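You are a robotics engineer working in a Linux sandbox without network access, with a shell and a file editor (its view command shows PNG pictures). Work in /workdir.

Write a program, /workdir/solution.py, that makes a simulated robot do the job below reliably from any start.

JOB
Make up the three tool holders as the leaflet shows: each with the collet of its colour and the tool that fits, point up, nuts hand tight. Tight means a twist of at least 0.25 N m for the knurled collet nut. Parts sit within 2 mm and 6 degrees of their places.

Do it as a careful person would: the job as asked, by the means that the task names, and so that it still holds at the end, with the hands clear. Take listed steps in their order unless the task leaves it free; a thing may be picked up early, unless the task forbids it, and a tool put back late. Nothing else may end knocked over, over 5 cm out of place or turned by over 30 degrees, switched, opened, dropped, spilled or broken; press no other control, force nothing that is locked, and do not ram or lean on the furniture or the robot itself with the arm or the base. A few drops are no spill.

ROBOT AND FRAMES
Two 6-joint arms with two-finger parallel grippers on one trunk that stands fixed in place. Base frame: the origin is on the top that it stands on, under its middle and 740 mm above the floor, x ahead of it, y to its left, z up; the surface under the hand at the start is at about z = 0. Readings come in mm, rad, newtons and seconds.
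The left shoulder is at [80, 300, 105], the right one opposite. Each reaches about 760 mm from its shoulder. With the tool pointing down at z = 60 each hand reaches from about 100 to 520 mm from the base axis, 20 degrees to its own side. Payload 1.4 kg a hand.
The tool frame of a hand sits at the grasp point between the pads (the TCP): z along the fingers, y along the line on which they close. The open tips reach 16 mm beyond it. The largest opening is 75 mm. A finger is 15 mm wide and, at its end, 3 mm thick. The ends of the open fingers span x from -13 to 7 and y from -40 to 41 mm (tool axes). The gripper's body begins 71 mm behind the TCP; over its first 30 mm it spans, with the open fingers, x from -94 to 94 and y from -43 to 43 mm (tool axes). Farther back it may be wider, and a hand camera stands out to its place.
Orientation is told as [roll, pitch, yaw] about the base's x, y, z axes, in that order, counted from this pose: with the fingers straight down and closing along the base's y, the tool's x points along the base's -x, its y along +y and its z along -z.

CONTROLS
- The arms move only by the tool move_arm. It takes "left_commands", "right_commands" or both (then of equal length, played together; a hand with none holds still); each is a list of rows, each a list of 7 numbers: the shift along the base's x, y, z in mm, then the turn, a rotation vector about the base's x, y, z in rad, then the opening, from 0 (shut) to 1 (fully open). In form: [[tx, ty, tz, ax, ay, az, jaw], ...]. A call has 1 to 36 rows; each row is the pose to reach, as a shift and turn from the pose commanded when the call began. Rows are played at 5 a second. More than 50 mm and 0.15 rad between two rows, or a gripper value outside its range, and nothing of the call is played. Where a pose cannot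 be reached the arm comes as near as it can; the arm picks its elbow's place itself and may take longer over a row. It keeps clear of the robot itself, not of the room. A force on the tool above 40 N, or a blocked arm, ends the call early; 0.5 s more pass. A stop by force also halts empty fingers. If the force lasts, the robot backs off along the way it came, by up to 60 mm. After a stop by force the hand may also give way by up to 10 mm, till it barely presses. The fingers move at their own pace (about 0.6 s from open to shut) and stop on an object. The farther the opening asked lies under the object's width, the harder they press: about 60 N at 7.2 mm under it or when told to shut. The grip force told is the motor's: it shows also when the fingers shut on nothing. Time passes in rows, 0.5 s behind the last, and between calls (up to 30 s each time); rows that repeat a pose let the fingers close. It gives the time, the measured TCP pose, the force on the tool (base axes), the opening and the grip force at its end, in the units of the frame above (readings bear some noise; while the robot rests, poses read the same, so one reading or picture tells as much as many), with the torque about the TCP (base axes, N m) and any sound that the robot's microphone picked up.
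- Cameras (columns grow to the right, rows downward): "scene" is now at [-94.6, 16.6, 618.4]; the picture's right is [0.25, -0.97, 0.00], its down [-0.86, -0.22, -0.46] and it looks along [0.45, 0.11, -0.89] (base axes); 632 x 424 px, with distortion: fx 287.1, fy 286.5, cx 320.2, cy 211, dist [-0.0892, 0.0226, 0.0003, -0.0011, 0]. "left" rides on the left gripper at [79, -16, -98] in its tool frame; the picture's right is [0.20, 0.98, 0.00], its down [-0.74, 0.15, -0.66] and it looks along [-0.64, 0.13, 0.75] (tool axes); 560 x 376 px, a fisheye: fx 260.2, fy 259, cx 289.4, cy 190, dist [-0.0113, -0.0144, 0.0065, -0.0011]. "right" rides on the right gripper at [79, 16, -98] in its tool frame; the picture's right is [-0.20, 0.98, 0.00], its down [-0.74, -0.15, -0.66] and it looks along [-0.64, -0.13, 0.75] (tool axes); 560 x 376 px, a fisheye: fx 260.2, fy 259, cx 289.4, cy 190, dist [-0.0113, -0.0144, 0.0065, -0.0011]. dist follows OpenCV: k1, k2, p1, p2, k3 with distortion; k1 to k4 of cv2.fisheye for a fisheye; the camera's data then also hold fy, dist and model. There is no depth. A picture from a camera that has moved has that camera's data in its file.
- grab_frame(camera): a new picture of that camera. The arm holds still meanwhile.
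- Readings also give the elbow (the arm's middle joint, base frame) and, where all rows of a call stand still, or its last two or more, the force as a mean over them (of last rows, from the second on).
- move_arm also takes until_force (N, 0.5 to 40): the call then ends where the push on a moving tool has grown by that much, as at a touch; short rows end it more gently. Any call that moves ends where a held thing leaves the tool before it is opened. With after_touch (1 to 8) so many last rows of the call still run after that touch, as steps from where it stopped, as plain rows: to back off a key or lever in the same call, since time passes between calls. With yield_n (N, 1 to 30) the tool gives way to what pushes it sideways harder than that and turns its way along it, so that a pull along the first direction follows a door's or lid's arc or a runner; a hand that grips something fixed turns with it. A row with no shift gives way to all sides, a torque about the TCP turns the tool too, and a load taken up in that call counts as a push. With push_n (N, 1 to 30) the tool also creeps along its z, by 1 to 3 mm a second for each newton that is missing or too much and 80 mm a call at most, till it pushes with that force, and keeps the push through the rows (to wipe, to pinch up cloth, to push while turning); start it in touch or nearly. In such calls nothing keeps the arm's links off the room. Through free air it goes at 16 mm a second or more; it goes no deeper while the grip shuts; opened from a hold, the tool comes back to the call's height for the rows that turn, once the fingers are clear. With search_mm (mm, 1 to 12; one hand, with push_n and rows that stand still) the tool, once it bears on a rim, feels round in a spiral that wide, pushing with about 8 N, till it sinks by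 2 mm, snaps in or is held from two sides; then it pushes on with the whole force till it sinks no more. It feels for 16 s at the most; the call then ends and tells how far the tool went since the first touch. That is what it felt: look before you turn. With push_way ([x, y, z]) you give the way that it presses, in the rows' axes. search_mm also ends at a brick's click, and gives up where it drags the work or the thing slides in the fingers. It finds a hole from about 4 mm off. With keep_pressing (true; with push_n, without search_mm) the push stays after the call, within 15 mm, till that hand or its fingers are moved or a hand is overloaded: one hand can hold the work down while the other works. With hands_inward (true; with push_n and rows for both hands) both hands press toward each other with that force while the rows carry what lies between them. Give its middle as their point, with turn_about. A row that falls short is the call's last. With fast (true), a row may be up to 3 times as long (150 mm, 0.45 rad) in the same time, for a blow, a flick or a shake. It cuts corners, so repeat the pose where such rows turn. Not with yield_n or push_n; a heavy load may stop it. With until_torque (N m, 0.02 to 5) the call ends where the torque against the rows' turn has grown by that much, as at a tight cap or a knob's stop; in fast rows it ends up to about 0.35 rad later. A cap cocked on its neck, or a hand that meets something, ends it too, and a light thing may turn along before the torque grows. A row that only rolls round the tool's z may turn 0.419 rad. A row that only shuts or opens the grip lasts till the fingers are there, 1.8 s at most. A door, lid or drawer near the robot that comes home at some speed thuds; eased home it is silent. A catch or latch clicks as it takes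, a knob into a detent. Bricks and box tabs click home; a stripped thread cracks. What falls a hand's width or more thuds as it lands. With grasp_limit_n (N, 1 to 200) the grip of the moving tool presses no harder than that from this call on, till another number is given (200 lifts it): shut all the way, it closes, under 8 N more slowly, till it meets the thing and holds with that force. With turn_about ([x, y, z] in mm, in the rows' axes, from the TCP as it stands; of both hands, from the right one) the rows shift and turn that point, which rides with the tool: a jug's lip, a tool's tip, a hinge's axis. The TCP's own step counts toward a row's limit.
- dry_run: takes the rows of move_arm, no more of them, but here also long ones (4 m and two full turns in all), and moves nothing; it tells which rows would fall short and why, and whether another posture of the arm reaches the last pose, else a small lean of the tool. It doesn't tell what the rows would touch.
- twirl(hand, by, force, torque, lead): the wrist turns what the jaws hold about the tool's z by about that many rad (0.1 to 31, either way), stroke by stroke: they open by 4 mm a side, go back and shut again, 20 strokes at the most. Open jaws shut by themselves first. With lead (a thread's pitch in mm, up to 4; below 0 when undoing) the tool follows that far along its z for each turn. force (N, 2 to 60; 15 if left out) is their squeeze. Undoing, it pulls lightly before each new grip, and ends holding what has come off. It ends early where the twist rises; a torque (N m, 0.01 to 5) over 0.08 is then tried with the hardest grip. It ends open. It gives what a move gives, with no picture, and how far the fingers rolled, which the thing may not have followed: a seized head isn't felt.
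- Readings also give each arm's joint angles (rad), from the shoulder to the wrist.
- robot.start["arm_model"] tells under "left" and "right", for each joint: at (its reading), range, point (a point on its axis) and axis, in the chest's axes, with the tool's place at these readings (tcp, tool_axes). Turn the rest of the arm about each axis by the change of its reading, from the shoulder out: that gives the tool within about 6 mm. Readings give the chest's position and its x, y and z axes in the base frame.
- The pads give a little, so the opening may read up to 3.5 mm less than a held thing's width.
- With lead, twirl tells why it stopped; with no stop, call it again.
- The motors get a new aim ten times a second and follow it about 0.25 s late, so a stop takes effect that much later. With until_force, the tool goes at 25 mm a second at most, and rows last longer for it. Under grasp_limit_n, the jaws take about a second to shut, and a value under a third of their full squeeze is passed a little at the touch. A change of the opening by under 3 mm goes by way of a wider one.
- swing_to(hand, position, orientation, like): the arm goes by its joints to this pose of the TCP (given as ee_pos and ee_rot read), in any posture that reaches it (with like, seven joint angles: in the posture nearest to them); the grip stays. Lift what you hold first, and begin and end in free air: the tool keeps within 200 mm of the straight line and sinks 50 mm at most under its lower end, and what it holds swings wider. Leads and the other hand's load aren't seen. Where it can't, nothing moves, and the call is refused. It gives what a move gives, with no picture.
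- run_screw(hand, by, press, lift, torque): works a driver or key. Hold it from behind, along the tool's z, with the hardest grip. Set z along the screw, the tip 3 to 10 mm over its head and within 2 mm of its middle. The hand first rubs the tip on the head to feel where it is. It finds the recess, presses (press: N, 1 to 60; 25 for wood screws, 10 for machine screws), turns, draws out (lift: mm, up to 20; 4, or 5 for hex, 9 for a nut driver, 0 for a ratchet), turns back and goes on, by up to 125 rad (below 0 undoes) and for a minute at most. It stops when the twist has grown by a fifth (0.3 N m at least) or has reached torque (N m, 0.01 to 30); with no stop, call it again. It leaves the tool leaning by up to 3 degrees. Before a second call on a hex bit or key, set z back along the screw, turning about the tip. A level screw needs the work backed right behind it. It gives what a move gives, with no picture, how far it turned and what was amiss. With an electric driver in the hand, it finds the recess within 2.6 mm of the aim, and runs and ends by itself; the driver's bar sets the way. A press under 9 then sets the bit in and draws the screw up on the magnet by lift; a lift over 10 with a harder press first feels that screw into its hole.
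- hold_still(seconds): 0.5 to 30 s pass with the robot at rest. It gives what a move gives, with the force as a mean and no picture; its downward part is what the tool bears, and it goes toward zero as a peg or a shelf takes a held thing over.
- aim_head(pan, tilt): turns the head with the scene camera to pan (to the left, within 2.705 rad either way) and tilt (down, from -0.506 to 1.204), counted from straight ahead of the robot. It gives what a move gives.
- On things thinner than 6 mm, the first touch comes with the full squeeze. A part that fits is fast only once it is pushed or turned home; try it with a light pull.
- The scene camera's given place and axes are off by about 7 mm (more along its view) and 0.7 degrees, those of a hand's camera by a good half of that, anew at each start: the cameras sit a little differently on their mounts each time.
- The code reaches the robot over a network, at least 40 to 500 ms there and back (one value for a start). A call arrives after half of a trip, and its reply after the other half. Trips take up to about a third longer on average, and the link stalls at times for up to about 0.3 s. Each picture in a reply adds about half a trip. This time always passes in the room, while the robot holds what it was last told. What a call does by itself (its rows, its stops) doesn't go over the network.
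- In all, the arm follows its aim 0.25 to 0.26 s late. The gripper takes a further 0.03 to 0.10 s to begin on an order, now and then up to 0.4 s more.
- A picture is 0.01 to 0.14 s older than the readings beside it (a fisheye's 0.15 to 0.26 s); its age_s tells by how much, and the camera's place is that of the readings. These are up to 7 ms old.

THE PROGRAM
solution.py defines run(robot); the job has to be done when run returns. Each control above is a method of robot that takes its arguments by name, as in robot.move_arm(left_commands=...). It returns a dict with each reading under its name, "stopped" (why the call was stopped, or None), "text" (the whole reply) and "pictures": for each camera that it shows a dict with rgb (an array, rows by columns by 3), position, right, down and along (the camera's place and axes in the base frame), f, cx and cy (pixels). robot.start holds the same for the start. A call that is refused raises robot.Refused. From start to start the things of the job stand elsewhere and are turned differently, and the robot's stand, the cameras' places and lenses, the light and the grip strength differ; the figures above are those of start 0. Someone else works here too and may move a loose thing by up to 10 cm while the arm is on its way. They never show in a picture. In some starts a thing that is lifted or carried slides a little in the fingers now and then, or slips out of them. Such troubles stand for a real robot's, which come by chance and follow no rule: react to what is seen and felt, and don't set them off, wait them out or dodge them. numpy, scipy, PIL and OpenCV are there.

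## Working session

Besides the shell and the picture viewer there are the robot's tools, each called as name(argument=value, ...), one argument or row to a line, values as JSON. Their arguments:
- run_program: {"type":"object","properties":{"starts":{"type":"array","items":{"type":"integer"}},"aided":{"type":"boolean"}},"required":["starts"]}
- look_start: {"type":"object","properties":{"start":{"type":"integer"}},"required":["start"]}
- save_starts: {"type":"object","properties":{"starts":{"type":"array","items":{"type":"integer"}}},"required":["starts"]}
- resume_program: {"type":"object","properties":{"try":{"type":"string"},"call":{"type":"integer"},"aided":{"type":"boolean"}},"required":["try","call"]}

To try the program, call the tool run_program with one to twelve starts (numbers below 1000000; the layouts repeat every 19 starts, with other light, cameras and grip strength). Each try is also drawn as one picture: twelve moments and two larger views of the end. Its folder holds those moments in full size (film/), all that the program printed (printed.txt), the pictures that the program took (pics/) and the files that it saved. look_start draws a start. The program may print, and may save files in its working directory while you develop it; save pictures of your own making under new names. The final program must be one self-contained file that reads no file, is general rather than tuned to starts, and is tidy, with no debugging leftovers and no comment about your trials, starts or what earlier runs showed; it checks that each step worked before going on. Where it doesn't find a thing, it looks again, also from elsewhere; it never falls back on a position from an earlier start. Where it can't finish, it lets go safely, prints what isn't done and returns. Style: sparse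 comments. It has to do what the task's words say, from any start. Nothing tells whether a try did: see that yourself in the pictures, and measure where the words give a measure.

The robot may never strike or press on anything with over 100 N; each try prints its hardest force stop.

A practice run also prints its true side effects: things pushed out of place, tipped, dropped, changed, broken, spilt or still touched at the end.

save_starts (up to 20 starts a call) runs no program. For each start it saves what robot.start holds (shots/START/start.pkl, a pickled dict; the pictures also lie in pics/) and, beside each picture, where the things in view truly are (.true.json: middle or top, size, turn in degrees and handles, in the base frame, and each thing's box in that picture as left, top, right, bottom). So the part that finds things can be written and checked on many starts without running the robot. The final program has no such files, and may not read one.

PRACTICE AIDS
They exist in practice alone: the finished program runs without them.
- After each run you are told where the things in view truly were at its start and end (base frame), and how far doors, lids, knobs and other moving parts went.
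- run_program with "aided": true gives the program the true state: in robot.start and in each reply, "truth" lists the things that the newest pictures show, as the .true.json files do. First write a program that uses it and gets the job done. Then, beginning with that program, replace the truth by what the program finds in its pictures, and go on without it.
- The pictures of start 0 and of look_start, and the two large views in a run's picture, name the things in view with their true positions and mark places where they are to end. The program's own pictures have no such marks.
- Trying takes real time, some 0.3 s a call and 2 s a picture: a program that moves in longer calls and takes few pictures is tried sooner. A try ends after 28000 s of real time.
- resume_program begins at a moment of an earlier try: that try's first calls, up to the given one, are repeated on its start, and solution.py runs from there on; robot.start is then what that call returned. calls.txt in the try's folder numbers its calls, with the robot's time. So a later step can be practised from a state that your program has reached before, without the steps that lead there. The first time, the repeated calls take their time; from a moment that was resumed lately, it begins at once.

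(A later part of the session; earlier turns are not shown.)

```bash
cd /workdir && cat src/f_scene.py src/g_plan.py
```

```text
class Thing:
    def __init__(self, name, shape, pose=None):
        self.name, self.shape, self.pose = name, shape, pose


class Part(Thing):
    """A collet, tool or nut. `holder` is set while it sits on one, `slot` while it stands in the tool block."""

    def __init__(self, kind, colour=None):
        shape = NUT if kind == 'nut' else (COLLETS if kind == 'collet' else TOOLS)[colour]
        super().__init__(kind if colour is None else f'{kind} for the {colour} holder', shape)
        self.kind, self.colour, self.width = kind, colour, np.ceil(2 * shape.radius)
        self.tint = colour if kind == 'collet' else dict(red='yellow', blue='pale').get(colour, 'dark')
        self.holder = self.slot = self.last = None
        self.turned = 0.

    def lose(self):
        self.last, self.pose, self.holder, self.turned = self.pose or self.last, None, None, 0.

    @property
    def middle(self):
        return self.pose(UP * self.shape.height / 2)


class Sighting:
    """A shape fitted to a picture, from a first pose and within the given freedoms (6 by n)."""

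    def __init__(self, pic, shape, pose, freedoms, others=(), pivot=None):
        eye, view = pic.pose.p, pic.pose.inv()
        placed = lambda x: pose.moved(*(freedoms @ x).reshape(2, 3), pivot)
        others = [t for t in others if norm(np.cross(unit(pose.p - eye), t.pose(UP * t.shape.height / 2) - eye))
                  < t.shape.radius + t.shape.height / 2 + shape.radius + shape.height]

        def outline(x):
            edges = shape.edges(placed(x), eye)
            for thing in others:
                edges = edges[~thing.shape.hides(thing.pose, eye, edges.X, .3)]
            return edges.placed(placed(x).inv())

        self.fit = best_fit(pic, lambda x: view @ placed(x), outline, freedoms.shape[1])
        self.pose, self.score = placed(self.fit.x), self.fit.score


def on_bench(shift, turn=0., rise=2.):
    return np.diag([shift, shift, rise, .004, .004, turn])


def silhouette(pic, pose, pieces):
    mask = np.zeros_like(pic.free)
    for piece in pieces:
        X = pic.pose.local(pose(piece))
        if (X[:, 2] > 5).any():
            fill(mask, pic.lens(X[X[:, 2] > 5]))
    return mask


def paint(pic, part, pose, clear):
    """How well a part's colour fills its outline, and how much of it shows just outside."""
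    inside = silhouette(pic, pose, part.shape.pieces(24 if part.kind == 'collet' else -1)) > 0
    width = int(np.sqrt(inside.sum()) / 10) + 1
    around = grown(inside, 2 * width + 1) & ~grown(inside, width) & clear
    tint = pic.tints[part.tint]
    return tint[inside & clear].sum() / ((inside & clear).sum() + 3), tint[around].sum() / (around.sum() + 3)


def peaks(score, floor, apart, most):
    score, found = score.copy(), []
    while len(found) < most and score.max() > floor:
        i, j = np.unravel_index(score.argmax(), score.shape)
        found.append((i, j))
        score[max(i - apart, 0):i + apart + 1, max(j - apart, 0):j + apart + 1] = floor
    return found


def standing_out(layer, known, inner, outer):
    """Mean of a top view under one stencil less its mean under another, where it is known."""
    spread = lambda image, k: cv2.filter2D(image.astype(np.float32), -1, k.astype(np.float32), borderType=0)
    means = [spread(layer * known, k) / (spread(known, k) + .12 * k.sum()) for k in (inner, outer)]
    return 1.12 * (means[0] - means[1])


class Scene:
    """What is known of the bench."""

    CENTRE, HALF = (310, 0), (400, 850)

    def __init__(self, arms):
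        self.arms, self.fixture = arms, None
        self.fixed = [Thing('post', POST_FOOT, Pose()), Thing('post', POST, Pose(R=rot((0, -.44, 0))))]
        self.feet = {arm: Thing('arm', ARM_FOOT, Pose(arm.base * (1, 1, 0))) for arm in arms}
        self.fixed += [Thing('arm plate', ARM_PLATE, foot.pose) for foot in self.feet.values()]
        self.holders = {}
        self.leaflet = Thing('leaflet', LEAFLET)
        self.tool_block, self.collet_block = Thing('tool block', TOOL_BLOCK), Thing('collet block', COLLET_BLOCK)
        self.collets, self.tools = ({c: Part(kind, c) for c in COLOURS} for kind in ('collet', 'tool'))
        self.nuts = [Part('nut') for _ in COLOURS]

    @property
    def parts(self):
        return [*self.collets.values(), *self.tools.values(), *self.nuts]

    def things(self, *but):
        everything = [*self.fixed, *self.feet.values(), *self.holders.values(), self.leaflet, self.tool_block,
                      self.collet_block, *self.parts]
        return [t for t in everything if t.pose is not None and t not in but]

    def clear_of(self, pic, things):
        mask = np.zeros_like(pic.free)
        for thing in things:
            mask |= silhouette(pic, thing.pose, thing.shape.pieces())
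        return (pic.free > 0) & ~grown(mask, 2)

    def hide_arms(self, pic, arms):
        for arm in arms:
            X, r = arm.body(arm.q, arm.gap)
            X = pic.pose.local(X)
            ahead = X[:, 2] > .3 * norm(X)
            X, r = X[ahead], r[ahead] + np.where((r[ahead] < 50) & (not arm.views), 22, 6)
            sizes = norm(pic.lens(X + r[:, None] * unit(np.cross(X, UP))) - pic.lens(X))
            for (u, v), size in zip(pic.lens(X), sizes):
                cv2.circle(pic.free, (int(u), int(v)), int(size) + 1, 0, -1)

    def spots(self, pic, tint, radius, heights, clear, centre, half):
        """Places where something round of that colour seems to be."""
        step = max(2., radius / 7)
        places = grid(centre, half, step)
        pixels = [pic.project(places + UP * z) for z in heights]
        seen = [sample(clear.astype(np.uint8), uv, cv2.INTER_NEAREST) > 0 for uv in pixels]
        layer = np.min([np.where(s, sample(pic.tints[tint], uv), 1) for s, uv in zip(seen, pixels)], 0)
        n = int(1.6 * radius / step) + 1
        r = norm(grid((0, 0), n * step, step))
        score = standing_out(layer, np.any(seen, 0), r < radius, (r > radius + 3) & (r < n * step))
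        return [places[ij] for ij in peaks(score, .25, int(1.5 * radius / step), 10)]

    def slabs(self, pic, height, inner, outer, angles, clear, centre, half, most):
        """Poses at which a pale patch matches stencils, given as (x from, x to, half length)."""
        places = grid(centre, half, 5)
        uv = pic.project(places + UP * height)
        layer, known = sample(pic.tints['pale'], uv), sample(clear.astype(np.uint8), uv, cv2.INTER_NEAREST)
        cells, scores = grid((0, 0), 5 * (int(np.hypot(outer[0], outer[2]) / 5) + 1), 5), []
        for a in angles:
            x, y, _ = np.moveaxis(cells @ rot(UP * a), -1, 0)
            within = [(x > x0) & (x < x1) & (np.abs(y) < h) for x0, x1, h in (inner, outer)]
            scores.append(standing_out(layer, known, within[0], within[1] & ~within[0]))
        best = np.argmax(scores, 0)
        return [Pose(places[ij], rot(UP * angles[best[ij]])) for ij in peaks(np.max(scores, 0), .4, 10, most)]

    def find_fixture(self, pic):
        bands = [self.spots(pic, c, 10, (70,), pic.free > 0, self.CENTRE, self.HALF) for c in COLOURS]
        bands = [(p + 14 * unit((p - pic.pose.p) * (1, 1, 0)), i) for i, spots in enumerate(bands) for p in spots]
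        guesses = []
        for (a, i), (b, j) in combinations(bands, 2):
            apart, turn = norm(a - b), np.arctan((b - a)[0] / ((a - b)[1] + 1e-9))
            middles = [a, b] if abs(apart - 100) < 16 else [(a + b) / 2] if abs(apart - 200) < 18 else []
            guesses += [Pose(middle, rot(UP * turn)) for middle in middles if i != j]
        given, best = pic.pose, 100
        for guess in guesses:
            placed = lambda x: guess.moved(x[:3] * 8, UP * x[3] * .03)
            fit = best_fit(pic, lambda x: given.inv() @ placed(x),
                           lambda x: fixture_edges(Pose(), placed(x).local(given.p)), 4)
            ring = Edges.circle(70 * UP, 16.5, 3).X
            ring = ring[ring[:, 0] < -8]
            seen = np.array([[sample(pic.tints[c], pic.project(pose(ring))).mean() for c in COLOURS]
                             for pose in holder_poses(placed(fit.x))])
            order = max(permutations(range(3)), key=lambda order: seen[range(3), order].sum())
            if fit.score > .58 and fit.count > best and np.median(seen[range(3), order]) > .25:
                best, found, colours = fit.count, placed(fit.x), [COLOURS[i] for i in order]
        if best == 100:
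            return False
        self.fixture = Pose(found.p * (1, 1, 0), found.R)
        poses = holder_poses(self.fixture)
        self.holders = {c: Thing(f'{c} holder', HOLDER, pose) for c, pose in zip(colours, poses)}
        self.fixed += [Thing('plate', PLATE, self.fixture)] + [Thing('lug', LUG, p @ Pose((34, 0, 0))) for p in poses]
        return True

    def register(self, pic, doubt, extra=()):
        """Corrects a picture's pose by the fixture; gives the result's covariance if it worked."""
        guess, wide = pic.pose, np.sqrt(np.trace(doubt[3:, 3:]))
        others = [t for t in self.things() if isinstance(t, Part) or t is self.tool_block] + list(extra)
        root = 1.5 * np.linalg.cholesky(doubt)
        camera = lambda x: guess.moved(*(root @ x).reshape(2, 3))

        def outline(x):
            eye = camera(x).p
            edges = fixture_edges(self.fixture, eye)
            for thing in others:
                edges = edges[~thing.shape.hides(thing.pose, eye, edges.X, 1)]
            return edges

        effort = (4, (7, 6, 5, 4, 3, 2, 1.5, 1.5)) if wide > .03 else (1, (4, 3, 2, 1.5, 1.5))
        fit = best_fit(pic, lambda x: camera(x).inv(), outline, 6, *effort)
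        pic.fit = fit
        if fit.score > .45 and fit.count > 80:
            pic.pose = camera(fit.x)
            return root @ np.linalg.inv(fit.info / 4 + .05 * np.eye(6)) @ root.T

    def find_leaflet(self, pic):
        guesses = self.slabs(pic, 0, (0, 25, 210), (-25, 25, 235), np.arange(-1.2, 1.2, .05), pic.free > 0,
                             self.CENTRE, self.HALF, 3)
        fits = [Sighting(pic, LEAFLET, g, on_bench(15, .04, 4)) for g in guesses]
        fits = [f for f in fits if f.score > .5 and f.fit.count > 40]
        if fits:
            self.leaflet.pose = max(fits, key=lambda f: f.fit.count).pose

    def slot_tints(self, pic, block):
        """For each slot of a tool block at that pose, how much it looks like each tool."""
        seen = []
        for slot in TOOL_SLOTS:
            uv = pic.project(block(slot + UP * np.arange(28., 62, 2)[:, None]))
            seen.append([(sample(pic.tints[t.tint], uv) * pic.shows(uv)).mean() for t in self.tools.values()])
        return np.array(seen)

    def find_blocks(self, pic, centre=CENTRE, half=HALF):
        others = self.things(self.tool_block, self.collet_block, *self.tools.values())
        clear = self.clear_of(pic, [t for t in others if not isinstance(t, Part)])
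        guesses = self.slabs(pic, 18, (-28, 28, 85), (-48, 48, 107), np.arange(-1.55, 1.6, .1), clear, centre, half, 4)
        fits = [Sighting(pic, shape, guess, on_bench(8, .06), others)
                for guess in guesses for shape in (TOOL_BLOCK, COLLET_BLOCK)]
        full, empty = (sorted((f for f in some if min(f.fit.share(0), f.fit.share(1)) > .45 and f.fit.count > 30),
                              key=lambda f: -f.fit.count) for some in (fits[::2], fits[1::2]))
        empty = [f for f in empty if f.fit.share(2) > .6]
        if empty:
            self.collet_block.pose = empty[0].pose
        full = [f for f in full if not empty or norm(f.pose.p - empty[0].pose.p) > 70]
        return bool(full) and self.set_tool_block(pic, full[0].pose)

    def set_tool_block(self, pic, pose):
        before = self.tool_block.pose
        if before is None:
            seen = self.slot_tints(pic, pose)
            order = max(permutations(range(3)), key=lambda order: seen[order, range(3)] @ (2, 1, .2))
            if seen[order[0], 0] < .3 or seen[order[1], 1] < .3:
                return False
            for tool, slot in zip(self.tools.values(), order):
                tool.slot = Pose(TOOL_SLOTS[slot])
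        elif pose.R[:, 0] @ before.R[:, 0] < 0:
            pose = pose.moved(turn=UP * np.pi)
        self.tool_block.pose = pose
        for tool in self.in_block:
            tool.pose = Pose(pose(tool.slot.p))
        return True

    @property
    def in_block(self):
        return [tool for tool in self.tools.values() if tool.slot]

    def sightings(self, pic, part, centre=CENTRE, half=HALF):
        """Where parts like this one show on the bench, the best first."""
        others = self.things(*(p for p in self.parts if p.shape is part.shape and p.holder is None))
        alike = [t for t in others if t in self.holders.values() or getattr(t, 'tint', None) == part.tint]
        clear = self.clear_of(pic, others if part.tint == 'dark' else alike)
        radius, heights = (20, (3, 19)) if part.kind == 'nut' else (12, (27, 32))
        found = []
        for place in self.spots(pic, part.tint, radius, heights, clear, centre, half):
            seen = Sighting(pic, part.shape, Pose(place), on_bench(5), others)
            inside, outside = paint(pic, part, seen.pose, clear)
            uv = pic.project(Edges.circle(place, 45, 6).X)
            bench = sample(pic.tints['bench'], uv)[sample(clear.astype(np.uint8), uv, cv2.INTER_NEAREST) > 0]
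            room = min(t.shape.distance(t.pose, [seen.pose(10 * UP)])[0] for t in others)
            seen.merit = seen.score + inside - outside
            seen.why = np.array([seen.score, inside, outside, bench.sum() / (len(bench) + 1), room, seen.fit.count])
            if seen.score > .45 and inside - outside > .45 and bench.sum() > .3 * len(bench) + 1 and room > 4:
                found.append(seen)
        found.sort(key=lambda seen: -seen.merit)
        return [s for i, s in enumerate(found) if all(norm(s.pose.p - t.pose.p) > 30 for t in found[:i])]

    def free_places(self, part, near):
        """Open places on the bench, the best first."""
        places = grid(near, 240, 20)
        points = places.reshape(-1, 3)
        room = np.min([t.shape.distance(t.pose, points + 10 * UP) for t in self.things(part)], 0)
        merit = np.where((room > 45) & (points[:, 0] > 90), np.minimum(room, 90) - .25 * norm(points - near), -999)
        return [places[ij] for ij in peaks(merit.reshape(places.shape[:2]), -999, 3, 8)]

    def loose(self, parts):
        return [p for p in parts if p.holder is None and all(p is not arm.held for arm in self.arms)]

    def notice(self, pic, centre=CENTRE, half=HALF):
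        """Updates the places of the loose things from a picture, and gives the parts that it shows."""
        shown = self.in_block if self.find_blocks(pic, centre, half) else []
        for group in [*([c] for c in self.collets.values()), self.nuts]:
            loose = self.loose(group)
            found = self.sightings(pic, loose[0], centre, half)[:len(loose)] if loose else []
            apart = np.array([[150 if p.pose is None else norm(s.pose.p - p.pose.p) for s in found] for p in loose])
            for i, j in zip(*linear_sum_assignment(np.sqrt(apart))) if found else ():
                if apart[i, j] <= 150 or len(loose) == len(found):
                    loose[i].pose = found[j].pose
                    shown.append(loose[i])
        return shown


SPINS = np.radians(np.arange(-180, 180, 12))


def stance(arm, yaw, radius, height, pitch=0.):
    place = arm.base * (1, 1, 0) + radius * heading(yaw) + height * UP
    return arm.solve(Pose(place, rot(yaw * UP) @ rot((0, -pitch, 0)) @ DOWN))


def hold_of(part, tilt):
    """Pose of a part in the tool frame, when the fingers meet its axis at an angle."""
    R = DOWN @ rot((0, tilt, 0))
    pad = np.array([-3., 0, 4] if part.kind == 'nut' else [-1., 0, 8])
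    lowest = (([(7.2, 0, 16), (-4.7, 0, 16)] - pad) @ R[:, 2]).min()
    tips = dict(nut=3.5, collet=18.5, tool=part.shape.height - 29)[part.kind]
    return Pose(pad - (tips - lowest) * R[:, 2], R)


def hand_at(place, spin, hold):
    return place @ Pose(R=rot(spin * UP)) @ hold.inv()


class Room:
    """The free space of one arm, while the other one is at rest."""

    def __init__(self, scene, arm, gap, skip=()):
        self.arm, self.gap = arm, gap
        self.things = scene.things(scene.feet[arm], arm.held, *skip)
        self.centres = np.array([t.pose(UP * t.shape.height / 2) for t in self.things])
        self.sizes = np.array([np.hypot(t.shape.radius, t.shape.height / 2) for t in self.things])
        other, = (a for a in scene.arms if a is not arm)
        self.other = other.body(other.rest, other.gap)
        self.load = np.zeros((0, 4))

    def at(self, q):
        """Least distance to anything; the fingertips may come nearer than the rest."""
        X, r = self.arm.body(q, self.gap)
        hand = r < 50
        shoulder, elbow = self.arm.skeleton(q)[:2]
        own = np.r_[np.linspace(shoulder, elbow, 6)[:4], [self.arm.base * (1, 1, .4)]]
        apart = (norm(X[hand, None] - own) - r[hand, None]).min(1)
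        least = min(apart[:-CAMERA_BALLS].min() - 60, apart.min() - 42)
        r = r + np.clip(.4 * (r - 6), 0, 5)
        least = min(least, 4 * (X[:, 2] - r).min())
        X, r = np.r_[X, self.arm.real(q)(self.load[:, :3])], np.r_[r, self.load[:, 3]]
        least = min(least, (norm(X[:, None] - self.other[0]) - r[:, None] - self.other[1]).min() - 10, 60)
        bounds = (norm(X[:, None] - self.centres) - r[:, None]).min(0) - self.sizes
        for i in np.argsort(bounds):
            if bounds[i] < least:
                thing = self.things[i]
                least = min(least, (thing.shape.distance(thing.pose, X) - r).min())
        return least

    def cost(self, poses):
        """How awkward it is to take these poses one after another; infinite if the arm can't."""
        qs = []
        for pose in poses:
            qs.append(self.arm.solve(pose))
            if self.arm.slack(qs[-1]) < .04 or abs(qs[-1][4]) > 1.2:
                return np.inf
        room = min(map(self.at, qs))
        if room < 1:
            return np.inf
        slack, side, roll = min(map(self.arm.slack, qs)), *np.abs(qs).max(0)[4:]
        failed = sum(1.5 * ramp(norm(turn), .8, 0) for shift, turn in map(poses[0].to, self.arm.shunned)
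                     if norm(shift) < 20)
        return 3 * ramp(room, 20, 0) ** 2 + 1.5 * ramp(slack, .2, .04) ** 2 + .5 * side ** 2 + .1 * roll ** 2 + failed

    def vantage(self, point, distance, dislike, margin):
        """Motor angles from which the hand's camera has a good view of a point."""
        arm, options = self.arm, []
        for spin, pitch, far in product(SPINS, (0, .2, .45, .7), (.85, 1, 1.25, 1.6, 2.2)):
            R = rot(spin * UP) @ rot((0, -pitch, 0)) @ DOWN
            eye = point - far * distance * R @ (-.39, 0, .92)
            q = arm.solve(Pose(eye - R @ (79, 0, -98), R))
            if arm.slack(q) > .04 and abs(q[4]) < 1.1:
                options.append((2 * abs(np.log(far)) + .2 * q[4] ** 2 + .05 * q[5] ** 2 + dislike(q, eye), q, eye))
        screens = [t for t in self.things if t.shape.distance(t.pose, [point])[0] > 15]
        for _, q, eye in sorted(options, key=lambda option: option[0]):
            if self.at(q) > margin and not any(t.shape.hides(t.pose, eye, [point], 8)[0] for t in screens):
                return q
        raise Trouble('there is no place to look from')

    def route(self, start, end, margin):
        """Motor angles along a free way between two postures; a load is kept upright if it can be."""
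        arm = self.arm

        def upright(q):
            pose = arm.real(q)
            return arm.solve(pose.moved(turn=swing((pose @ arm.hold).z, UP)))

        manners = [(np.copy, margin, 300), (np.copy, margin / 2, 600)]
        if arm.held:
            shape = arm.held.shape
            heights = np.linspace(min(shape.radius, 11), shape.height - min(shape.radius, 11), 6)
            self.load = np.c_[arm.hold(heights[:, None] * UP), np.full(6, 1.1 * shape.radius)]
            if max(angle((arm.real(q) @ arm.hold).z, UP) for q in (start, end)) < .12:
                manners.insert(0, (upright, .8 * margin, 200))
        for manner in manners:
            if path := self.connect(start, end, *manner):
                return path
        raise Trouble('there is no free way for the arm')

    def connect(self, start, end, posture, margin, tries):
        arm, ends = self.arm, [(q, self.at(q) - 2) for q in (start, end)]
        span = lambda a, b: norm((b - a) * arm.LEVERS)
        steps = lambda a, b: np.linspace(a, b, int(span(a, b) / 18) + 2)[1:]
        slack = min(.02, arm.slack(start) - .01)

        def allowed(q):
            return arm.slack(q) > slack and self.at(q) > min(margin, *(room + .12 * span(q, e) for e, room in ends))

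        free = lambda a, b: all(allowed(posture(q)) for q in [*steps(a, b)[::-4], *steps(a, b)])
        chance, high = np.random.default_rng(0), stance(arm, 0, 250, 260, .75)
        trees, whole = ([[start]], [[end]]), [start, end] if free(start, end) else None
        for i in range(tries):
            if whole:
                return [posture(q) for a, b in zip(whole, whole[1:]) for q in steps(a, b)][:-1] + [end]
            mine, theirs = trees[i % 2], trees[1 - i % 2]
            path = mine[0 if i < 12 else chance.integers(len(mine))]
            q = path[-1] + (high - path[-1]) * (0, 1, 1, 1, 1, 1) * ((i // 2 + 1) / 6 if i < 12 else chance.random())
            q = posture(q + chance.normal(size=6) * (.3, .25, .3, .3, .2, .6) * (i >= 12) * chance.random())
            if free(path[-1], q):
                mine.append(path + [q])
                for back in sorted(theirs, key=lambda back: span(back[-1], q))[:3]:
                    if not whole and free(q, back[-1]):
                        whole = (mine[-1] + back[::-1])[::-1 if i % 2 else 1]
```

```bash
cd /workdir && cat src/h_rig.py; cat dev/build.sh; cat dev/logger.py; cat dev/state.py
```

```text
class Rig:
    """The robot at its bench: looks, and moves one arm at a time through free space."""

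    HEAD_DOUBT = np.diag([5, 5, 10, .009, .009, .009]) ** 2

    def __init__(self, robot):
        self.robot = robot
        self.arms = [Arm(robot, name) for name in HANDS]
        self.scene = Scene(self.arms)

    def other(self, arm):
        return self.arms[arm is self.arms[0]]

    def look(self, arm):
        """Takes a picture by hand; where it shows the fixture, the arm learns where it really is."""
        trim, arm.trim = arm.trim, Pose()
        pic = arm.picture()
        self.scene.hide_arms(pic, [self.other(arm)])
        play, doubt = arm.camera_doubt(arm.q)
        covariance = self.scene.register(pic, play + doubt)
        if covariance is None:
            arm.trim, pic.pose = trim, trim @ pic.pose
        else:
            arm.learn(lambda error: np.r_[pic.pose.to(arm.real(arm.q, error) @ arm.mount(error))], play + covariance)
            arm.trim = pic.pose @ (arm.tool @ arm.mount()).inv()
            arm.views += 1
        pic.anchored = covariance is not None
        return pic

    def glance(self, data=None):
        """Brings the scene up to date from the head's camera."""
        scene, pic = self.scene, Picture(data or self.robot.grab_frame(camera='scene')['pictures']['scene'])
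        scene.hide_arms(pic, self.arms)
        if scene.fixture or scene.find_fixture(pic):
            scene.register(pic, self.HEAD_DOUBT)
            scene.find_leaflet(pic)
            scene.notice(pic)
        return pic

    def travel(self, arm, q, gap=None):
        self.park(self.other(arm))
        self.drive(arm, q, gap)

    def drive(self, arm, q, gap=None):
        room = Room(self.scene, arm, max(gap or 0, arm.gap))
        path = room.route(arm.joints(arm.aim), q, 25 if arm.views else 45)
        arm.trim, arm.lead = Pose(), arm.FRICTION.copy()
        arm.play(arm.paced(path, 28 if arm.held else 38) + [q], gap)

    def park(self, arm):
        if norm(arm.rest - arm.q) > .15:
            self.drive(arm, arm.rest)

    def view(self, arm, point, dislike=lambda q, eye: 0):
        room = Room(self.scene, arm, arm.OPENING)
        self.travel(arm, room.vantage(point, 210, dislike, 25 if arm.views else 45), arm.OPENING)
        return self.look(arm)

    def calibrate(self, arm):
        """Looks at the fixture with the wrist bent in different ways."""
        nearest = min((h.pose.p for h in self.scene.holders.values()), key=lambda p: norm(p - arm.base))
        for wrist in ((0, 0, 0), (-.3, .5, 1.2), (-1.1, 0, 0), (-.3, -.5, -1.2), (-.5, 0, 0), (0, 0, .6), (0, 0, -.6)):
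            if arm.views < 4:
                pic = self.view(arm, nearest + 60 * UP, lambda q, eye: norm((q[3:] - wrist) * (3, 2, 1)))
                if pic.anchored:
                    self.scene.notice(pic)
        if arm.views < 2:
            raise Trouble(f'the {arm.name} camera does not find the fixture')

    def survey(self):
        scene = self.scene
        self.glance(self.robot.start['pictures']['scene'])
        for pan, tilt in ((0, 1.), (-.4, .9), (.4, .9), (0, 1.2)):
            if not (scene.fixture and scene.leaflet.pose):
                self.robot.aim_head(pan=pan, tilt=tilt)
                self.glance()
        if not scene.fixture:
            raise Trouble('the holders are not to be seen')
        self.robot.aim_head(pan=0, tilt=1.05)
        for arm in self.arms:
            self.calibrate(arm)
            arm.rest = stance(arm, 1.5 * np.sign(arm.base[1]), 230, 230, .55)
            self.park(arm)
        self.glance()

    def search(self, part):
        """Looks for a part from one place after another, beginning where it was last."""
        scene = self.scene
        places = [arm.base * (1, 1, 0) + r * heading(a * np.sign(arm.base[1])) for r, a in
                  ((160, .7), (330, .7), (240, 1.7), (300, -.2), (230, -1.1), (450, -.5), (480, .2))
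                  for arm in self.arms[::-1]]
        if part.last:
            places = sorted([part.last.p * (1, 1, 0)] + places, key=lambda p: norm(p - part.last.p))
        for place in places:
            arm = min(self.arms, key=lambda arm: norm(arm.base - place))
            try:
                scene.notice(self.view(arm, place + 15 * UP))
            except Trouble:
                continue
            if part.pose is None:
                self.glance()
            if part.pose:
                return
        raise Trouble('it is nowhere to be seen')


#!/bin/bash
cd /workdir; cat src/*.py dev/logger.py "$@" > solution.py; python3 -m py_compile solution.py
import pickle as _pk, traceback as _tb, time as _tm, builtins as _bi, io as _io, base64 as _b64
_out=[]
def print(*a): _out.append('[%d] '%(len(LOG.log)-1)+' '.join(('%.2f'%v if isinstance(v,(float,np.floating)) else str(v)) for v in a))
def _named():
    N={k:v for k,v in globals().items() if isinstance(v,(Lathe,Prism)) or (isinstance(v,type) and v.__module__==Pose.__module__)}
    N.update({'C'+k:v for k,v in COLLETS.items()});N.update({'T'+k:v for k,v in TOOLS.items()});N['robot']=globals().get('LOG');return N
def _dumps(o):
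    I={id(v):k for k,v in _named().items()};b=_io.BytesIO()
    class P(_pk.Pickler):
        def persistent_id(s,o):return I.get(id(o))
    P(b).dump(o);return b.getvalue()
def _loads(b):
    N=_named()
    class U(_pk.Unpickler):
        def persistent_load(s,k):return N[k]
    return U(_io.BytesIO(b)).load()
class _Log:
    def __init__(s,r): s._r=r;s.start=r.start;s.Refused=r.Refused;s.log=[('start',None,r.start)];s.truth=r.start.get('truth');s.T={};s.extra=[];s.states={};s.job=None
    def __getattr__(s,n):
        f=getattr(s._r,n)
        def g(**k):
            if s.job is not None:s.states[len(s.log)-1]=_dumps(s.job)
            t=_tm.time()
            try:o=f(**k)
            except s.Refused as e:
                s.log.append((n,k,{'text':'REFUSED '+str(e)}));print('REFUSED',e);raise
            s.log.append((n,k,o));s.T.setdefault(n,[]).append(_tm.time()-t)
            if n=='grab_frame' and o.get('truth'):s.truth=o['truth']
            if n!='grab_frame' and s.note():print('  >',s.note())
            return o
        return g
    def note(s):
        return ' | '.join(l for l in s.log[-1][2]['text'].split('\n') if l.strip() and not l.startswith(('left_','right_','chest','head','t:')) and 'joints allow' not in l)
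    def true(s,name,near=None):
        if isinstance(name,Part):
            near=name.middle if name.pose is not None else np.zeros(3)
            name='nut' if name.kind=='nut' else name.colour+'-r' if name.kind=='collet' else dict(red='thin',yellow='drill',blue='thick')[name.colour]
        c=[t for t in s.truth or () if name in t['name']]
        if not c:return None
        t=min(c,key=lambda t:norm(np.array(t['centre'])-near));return [int(v) for v in t['centre']],t['tilt'],t['yaw'],t['foot_top_z']
_run=run
_init=Job.__init__
def _init2(s,r):_init(s,r);LOG.job=s
Job.__init__=_init2
def run(robot):
    global LOG
    LOG=r=_Log(robot);np.set_printoptions(suppress=True,linewidth=170,precision=2);t=_tm.time()
    try:
        if '_STATE' in globals():
            job=_loads(_b64.b64decode(_STATE));r.job=job
            for a in job.arms:a.note(robot.start)
            resumed(job)
        else:_run(r)
    except Exception:print(_tb.format_exc());_bi.print('CRASH')
    finally:
        print('wall',_tm.time()-t,'cpu',_tm.process_time(),{k:(len(v),round(sum(v))) for k,v in r.T.items()})
        _pk.dump(r.log,open('log.pkl','wb'));open('log.txt','w').write('\n'.join(_out)+'\n');_pk.dump((r.extra,r.states),open('extra.pkl','wb'))
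def _off(s,part,pose):
    t=s.true(part)
    if t is None or s.job is None:return ''
    if not hasattr(s.job,'F'):
        m=[t for t in s.start.get('truth') or () if 'magn' in t['name']]
        if not m:return ''
        s.job.F=np.array(m[0]['centre'])*(1,1,0)-(360,460,0)
    e=s.job.scene.fixture.local(pose(UP*part.shape.height/2))+s.job.F-t[0]
    return 'err %s true %s tilt %s'%(e.round(1),t[0],t[1])
_Log.off=_off
def resumed(job):
    job.work()
    for arm in job.arms:job.park(arm)
_reg=Scene.register
def _reg2(s,pic,doubt):
    g=pic.pose;c=_reg(s,pic,doubt);d=g.to(pic.pose);print('look' if pic.fisheye else 'glance',pic.fit.score,int(pic.fit.count),d[0].round(1),np.degrees(d[1]).round(1));return c
Scene.register=_reg2
# state.py run call  -> /tmp/state.py to be added to a build
import sys,glob,pickle,base64
ex,st=pickle.load(open(glob.glob(f'/workdir/runs/{sys.argv[1]}*')[0]+'/extra.pkl','rb'))
open('/tmp/state.py','w').write('_STATE=%r\n'%base64.b64encode(st[int(sys.argv[2])]))
```

```bash
cd /workdir && cat src/i_job.py
```

```text
class Target:
    """Where a part is to go: its pose there, from how far above it comes, and what it may touch."""

    def __init__(self, pose, rise=40., skip=()):
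        self.pose, self.rise, self.skip = pose, rise, skip


class Job(Rig):
    TILTS = (.2, 0, .35, .5, -.2, .65, -.4, .8, 1.)
    NUDGES = [(0, 0, 0)] * 3 + [(1, 0, 0), (-1, 0, 0), (0, .8, 0), (0, -.8, 0), (2, 0, 0), (-2, 0, 0)]
    TWIST = .6

    def __init__(self, robot):
        super().__init__(robot)
        self.tight, self.troubles = set(), {}

    def stack(self, colour):
        return [self.scene.holders[colour], *(p for p in self.scene.parts if p.holder == colour)]

    def on(self, colour, kind):
        return next((p for p in self.stack(colour)[1:] if p.kind == kind), None)

    def over(self, colour, height):
        return Pose(self.scene.holders[colour].pose.p + height * UP)

    def seat(self, kind, colour):
        stack = self.stack(colour)
        top = max(t.pose.p[2] + t.shape.height for t in stack)
        return Target(self.over(colour, SEATS[kind]), top + (26 if kind == 'tool' else 16) - SEATS[kind], stack)

    def access(self, arm, part, hold, target):
        """The cost and the spin of the best way down to a target with that hold."""
        room = Room(self.scene, arm, part.width + 18, [part, *target.skip])
        grasps = [hand_at(target.pose, spin, hold) for spin in SPINS]
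        return min((room.cost([g.moved(f * target.rise * UP) for f in (0, 1, .5)]), s) for g, s in zip(grasps, SPINS))

    def plan(self, part, start, target):
        """The cost, arm, hold and spin of the best pick from which the part can go to the target."""
        best = np.inf, None, None, None
        for tilt, arm in product(self.TILTS, self.arms):
            hold, cost = hold_of(part, tilt), 2 * (tilt - .15) ** 2
            if cost < best[0]:
                cost += self.access(arm, part, hold, target)[0]
            if cost < best[0]:
                more, spin = self.access(arm, part, hold, Target(start))
                if cost + more < best[0]:
                    best = cost + more, arm, hold, spin
        return best

    def fetch(self, part, seat):
        """Picks a part up for its seat, by way of a free place on the bench where that is easier."""
        cost, *pick = self.plan(part, part.pose, seat)
        stop = None
        for place in self.scene.free_places(part, (240, 0, 0))[:4] if part.kind != 'tool' else ():
            if cost > 1.5:
                first, second = self.plan(part, part.pose, Target(Pose(place))), self.plan(part, Pose(place), seat)
                if first[0] + second[0] + 1 < cost:
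                    cost, pick, stop = first[0] + second[0] + 1, first[1:], Target(Pose(place))
        if cost == np.inf:
            raise Trouble('it is out of reach')
        LOG and print('PLAN', part.name, cost, pick[0].name, angle(pick[1].z, -UP), pick[2], part.pose.p, stop and stop.pose.p)  #D
        self.pick(part, *pick)
        if stop:
            self.set_down(pick[0], stop)

    def set_down(self, arm, target):
        part = arm.held
        spin = self.access(arm, part, arm.hold, target)[1]
        at = lambda rise: hand_at(target.pose.moved(rise * UP), spin, arm.hold)
        self.travel(arm, arm.solve(at(40)))
        self.regard(arm)
        arm.settle(at(7), 1.5, 8)
        arm.go(at(-4), 2, free=False)
        self.release(arm)
        part.pose = Pose(part.pose.p * (1, 1, 0) + target.pose.p * UP, target.pose.R)
        arm.go(at(40), 8, free=False)

    def measure(self, pic, part, shift):
        """Fits a part that rests somewhere near its known pose."""
        scene, start, rise = self.scene, Pose(part.pose.p * (1, 1, 0)), .5
        if part.slot:
            level = scene.tool_block.pose.moved(-scene.tool_block.pose.p * UP, swing(scene.tool_block.pose.z, UP))
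            block = Sighting(pic, TOOL_BLOCK, level, on_bench(3, .03, .25), scene.things(scene.tool_block))
            if block.score > .4:
                scene.set_tool_block(pic, block.pose)
            start, shift, rise = part.pose, .5, .05
        seen = Sighting(pic, part.shape, start, on_bench(shift, rise=rise), scene.things(part))
        LOG and print('measure', part.name, seen.score, seen.pose.p - start.p, LOG.off(part, seen.pose))  #D
        if seen.score < .3:
            raise Trouble('it is not where it was')
        part.pose = seen.pose

    def pick(self, part, arm, hold, spin):
        scene, expected, gap = self.scene, part.pose, part.width + 18
        at = lambda rise: hand_at(Pose(part.pose.p + rise * UP, expected.R), spin, hold)
        arm.shunned.append(at(0))
        self.travel(arm, arm.solve(at(40)), gap)
        arm.shunned.pop()
        if part not in scene.notice(self.look(arm), expected.p, 170):
            part.lose()
            raise Trouble('it is not where it was')
        if norm(part.pose.p - expected.p) > 18 or Room(scene, arm, gap, [part]).cost([at(0), at(20)]) == np.inf:
            raise Trouble('it stands elsewhere')
        try:
            arm.settle(at(35), 1.5)
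            arm.settle(at(4), 1.5, 8)
            self.measure(self.look(arm), part, 3)
            arm.settle(at(0), .7)
            arm.grip(0)
            if not arm.spans(part):
                raise Trouble('the fingers did not close on it')
            self.measure(self.look(arm), part, 1.5)
        except Trouble:
            arm.shunned.append(at(0))
            arm.grip(gap)
            arm.go(arm.tool.moved(max(at(40).p[2] - arm.tool.p[2], 2) * UP), free=False)
            raise
        arm.held, arm.hold, part.slot = part, arm.tool.inv() @ part.pose @ Pose(R=rot(spin * UP)), None
        arm.go(arm.tool.moved(42 * UP), 5, free=False)
        self.regard(arm)

    def regard(self, arm):
        """Looks where the hand is, and whether the part has slid or swung in the fingers."""
        part, pic = arm.held, self.look(arm)
        pose, pad, side, none = arm.load, arm.tool(6 * UP), arm.tool.R[:, 1], np.zeros(3)
        ray = unit(pose.p - pic.pose.p)
        across = np.c_[np.r_[.4 * side, none], np.r_[.4 * np.cross(ray, side), none], np.r_[none, .01 * ray]]
        merit = lambda fit: sum(map(fit.share, range(3))) if part.kind == 'tool' else 3 * fit.score
        for _ in range(4):
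            guesses = [(0, pose)] + [(.25, pose.moved(-by * pose.z)) for by in range(-4, 25, 2) if by]
            guesses += [(.35, pose.moved(turn=by * side, about=pad)) for by in .05 * np.r_[-6:0, 1:7]]
            seen = [(doubt, Sighting(pic, part.shape, g, across, self.scene.things(part), pad)) for doubt, g in guesses]
            doubt, best = max(seen, key=lambda s: merit(s[1].fit) - s[0])
            LOG and print('regard', merit(seen[0][1].fit), merit(best.fit), (pose.inv() @ best.pose).p, 'SLID %s' % doubt * bool(doubt), LOG.off(part, best.pose))  #D
            pose = best.pose
            if not doubt:
                break
        part.pose, arm.hold = pose, arm.tool.inv() @ pose

    def touch(self, arm, height):
        """The held part's lower end bears on a face at that height, which tells how far it is from the camera."""
        load, eye = arm.load, (arm.tool @ arm.mount()).p
        end = eye + (load.p - eye) * (height - eye[2]) / (load.p[2] - eye[2])
        gripped = load(load.local(arm.tool(6 * UP)) * UP)
        arm.hold = arm.tool.inv() @ load.moved(end - load.p, swing(load.z, gripped - end))

    def put(self, arm, colour):
        part, target = arm.held, self.seat(arm.held.kind, colour)
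        mouth, high = MOUTHS[part.kind], SEATS[part.kind] + target.rise
        within, entered, floor = dict(collet=(.8, 86, 79), tool=(.45, 88, 79), nut=(.6, 97, 90))[part.kind]
        cost, spin = self.access(arm, part, arm.hold, target)
        if cost == np.inf:
            self.put_away(arm)
            raise Trouble('the holder is out of reach with this hold')
        at = lambda height: hand_at(self.over(colour, height), spin, arm.hold)
        self.travel(arm, arm.solve(at(high)))
        self.regard(arm)
        arm.settle(at(high), 1.5)
        try:
            for nudge in self.NUDGES:
                aim = lambda height: at(height).moved(rot(spin * UP) @ nudge)
                astray = lambda: norm((arm.load.p - (aim(0) @ arm.hold).p)[:2])
                for _ in range(4):
                    arm.settle(aim(mouth + 3), within, 6)
                    self.regard(arm)
                    if astray() < 1.6 * within:
                        break
                LOG and print('hover', nudge, arm.load.p - self.over(colour, 0).p, arm.force)  #D
                for height in np.linspace(mouth, floor, round((mouth - floor) / 10) + 1)[1:]:
                    arm.go(aim(height), 2.5, free=False)
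                    LOG and print('  sank', arm.load.p - self.over(colour, 0).p, arm.force)  #D
                    if arm.load.p[2] > height + 5.5:
                        break
                if arm.load.p[2] < entered and astray() < 7:
                    break
                if part.kind == 'tool' and abs(arm.load.p[2] - mouth) < 12:
                    self.touch(arm, mouth - .3)
                arm.go(arm.tool.moved(UP * max(mouth + 4 - arm.load.p[2], 2)), 4, free=False)
            else:
                raise Trouble('it does not go in')
        except Trouble:
            if arm.held:
                arm.go(arm.tool.moved(UP * max(high - arm.load.p[2], 2)), 6, free=False)
            raise
        self.release(arm)
        part.pose, part.holder = target.pose, colour
        arm.go(self.above(arm, arm.tool), 8, free=False)
        self.check(arm, part)

    def put_away(self, arm):
        """Sets down what the hand holds, on a free place nearby."""
        targets = [Target(Pose(place)) for place in self.scene.free_places(arm.held, arm.tool.p * (1, 1, 0))]
        self.set_down(arm, min(targets, key=lambda target: self.access(arm, arm.held, arm.hold, target)))

    def release(self, arm):
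        part, arm.held = arm.held, None
        arm.play([arm.q])
        arm.grip(part.width + 13)

    def above(self, arm, pose):
        """A pose up and back from a grasp, as far as the arm allows."""
        ways = [pose.moved(rise * UP - back * pose.z) for rise, back in ((20, 25), (0, 40), (26, 0), (0, 25), (0, 10))]
        return next((way for way in ways if arm.slack(arm.solve(way)) > .025), ways[-1])

    def shows(self, pic, part):
        """How far above its supposed place a part on a holder shows; None if it is not there."""
        others = self.scene.things(part)
        seen = Sighting(pic, part.shape, part.pose, on_bench(.3, rise=3), others)
        tint = paint(pic, part, seen.pose, pic.free > 0)[0]
        LOG and print('check', part.name, seen.score, tint, seen.pose.p - part.pose.p, LOG.off(part, seen.pose))  #D
        if pic.anchored and seen.score > (.4 if part.kind == 'nut' else .3) and (part.kind != 'collet' or tint > .3):
            return seen.pose.p[2] - part.pose.p[2]

    def check(self, arm, part):
        """Makes sure that a part sits where it should, looking from other sides in case of doubt."""
        eyes, heights = [], []
        for _ in range(3):
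            dislike = lambda q, eye: sum(ramp(norm(eye - e), 120, 0) for e in eyes)
            pic = self.view(arm, part.middle, dislike) if eyes else self.look(arm)
            eyes.append(pic.pose.p)
            heights.append(self.shows(pic, part))
            if heights[-1] is not None and abs(heights[-1]) < 2:
                return
        if heights.count(None) > 1:
            part.lose()
            raise Trouble('it is not on the holder')
        raise Trouble('it does not sit at its height')

    def strokes(self, nut):
        """The arm, hold and first and last spin of the longest easy stroke round a nut."""
        best = 0, None
        for tilt, arm in product(self.TILTS, self.arms):
            hold, room = hold_of(nut, tilt), Room(self.scene, arm, nut.width + 14, self.stack(nut.holder))
            grasps = [hand_at(self.over(nut.holder, NUT_HOME - 3), spin, hold) for spin in SPINS]
            easy = np.array([room.cost([g, g.moved(35 * UP)]) < 1.6 for g in grasps] * 2)
            for i in np.flatnonzero(easy[1:len(SPINS) + 1] & ~easy[:len(SPINS)]):
                span = min(np.argmin(easy[i + 1:]) - 1, 20) * (SPINS[1] - SPINS[0])
                merit = min(span, 2.6) * (1 - .5 * abs(tilt)) * (1 - norm(nut.pose.p - arm.base) / 3000)
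                middle, half = SPINS[(i + 1) % len(SPINS)] + span / 2, min(span, 2.8) / 2
                if merit > best[0]:
                    best = merit, (arm, hold, middle + half, middle - half)
        if best[1] is None:
            raise Trouble('there is no room to turn it')
        return best[1]

    def tighten(self, nut):
        colour, gap = nut.holder, nut.width + 14
        arm, hold, first, last = self.strokes(nut)
        LOG and print('strokes', arm.name, angle(hold.z, -UP), first, last)  #D
        middle = (first + last) / 2
        at = lambda spin, sunk=0: hand_at(nut.pose.moved(-sunk * UP), spin, hold)
        spin = lambda: middle + rotvec(arm.tool.R @ at(middle).R.T)[2]
        twist = lambda: (arm.torque + np.cross(arm.tool.p - nut.pose.p, arm.force) / 1000)[2]

        def arc(end, step=.11, sunk=0):
            return [arm.solve(at(s, sunk)) for s in np.linspace(spin(), end, int(abs(end - spin()) / step) + 2)]

        def turn():
            """Runs the nut down briskly while there is thread left, and feels its way near the end."""
            before, left = spin(), (SEATS['nut'] - NUT_HOME) / THREAD_LEAD - .8 - nut.turned
            by, step, sunk, torque = (left, .11, 3, .6) if left > .3 else (.3, .04, 1, .3)
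            if arm.follow(arc(max(last, before - by), step, sunk), free=False, until_torque=torque) or twist() > .25:
                for goal in spin() - .03 * np.arange(1, 8):
                    LOG and print('  twist', twist(), goal, spin(), arm.force)  #D
                    if twist() >= self.TWIST:
                        break
                    arm.play(arc(goal, sunk=1)[1:])
            nut.turned += before - spin()
            nut.pose = self.over(colour, max(NUT_HOME, SEATS['nut'] - nut.turned * THREAD_LEAD))
            LOG and print('  stroke', nut.turned, twist(), arm.force, (arm.tool @ hold).p - self.over(colour, 0).p)  #D

        arm.shunned.append(at(middle))
        self.travel(arm, arm.solve(self.above(arm, at(middle))), gap)
        arm.shunned.pop()
        self.look(arm)
        arm.settle(self.above(arm, at(middle)), 2)
        arm.settle(at(middle), 1.5, 8)
        try:
            for _ in range(120):
                if not arm.spans(nut) or spin() < last + .1:
                    arm.play([arm.q] * 2, gap)
                    arm.follow(arc(first))
                    arm.settle(at(first), 1.3)
                    arm.grip(0)
                    if not arm.spans(nut):
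                        raise Trouble('the fingers did not close on it')
                turn()
                if twist() >= self.TWIST:
                    break
            else:
                raise Trouble('it turns without getting tight')
            LOG and print('TIGHT', nut.turned, twist())  #D
        finally:
            arm.play([arm.q] * 2, gap)
            arm.follow(arc(middle))
            arm.go(self.above(arm, arm.tool), 8, free=False)
        nut.pose = self.over(colour, NUT_HOME)
        self.check(arm, nut)
        self.tight.add(colour)

    def share(self, parts, colour):
        """Which of several like parts a holder gets, so that all have short ways to go."""
        parts = [p for p in parts if p.pose]
        colours = [colour] + [c for c in COLOURS if c != colour and not self.on(c, parts[0].kind)][:len(parts) - 1]
        ways = [[norm(p.pose.p - self.over(c, 0).p) ** 2 for p in parts] for c in colours]
        return parts[linear_sum_assignment(ways)[1][0]]

    def fit(self, kind, colour):
        """One attempt at getting a part of that kind onto a holder."""
        scene = self.scene
        if not any(arm.held for arm in self.arms) and not self.on(colour, kind):
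            parts = scene.loose(dict(collet=[scene.collets[colour]], tool=[scene.tools[colour]], nut=scene.nuts)[kind])
            self.glance()
            if not any(part.pose for part in parts):
                self.search(parts[0])
            self.fetch(self.share(parts, colour), self.seat(kind, colour))
        for arm in self.arms:
            if arm.held:
                self.put(arm, colour)
        if kind == 'nut' and self.on(colour, kind):
            self.tighten(self.on(colour, kind))

    def done(self, kind, colour):
        return colour in self.tight if kind == 'nut' else self.on(colour, kind) is not None

    def work(self):
        for kind, colour in product(SEATS, COLOURS):
            trouble = None
            for _ in range(4):
                if self.done(kind, colour) or colour in self.troubles:
                    break
                try:
                    self.fit(kind, colour)
                except Trouble as met:
                    trouble = met
                    LOG and print('TROUBLE', kind, colour, trouble)  #D
            if not self.done(kind, colour):
                self.troubles.setdefault(colour, f'its {kind}: {trouble}')
            for arm in self.arms:
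                if arm.held:
                    self.put_away(arm)


def run(robot):
    job = Job(robot)
    job.survey()
    job.work()
    for arm in job.arms:
        job.park(arm)
    print('END', job.troubles)
```

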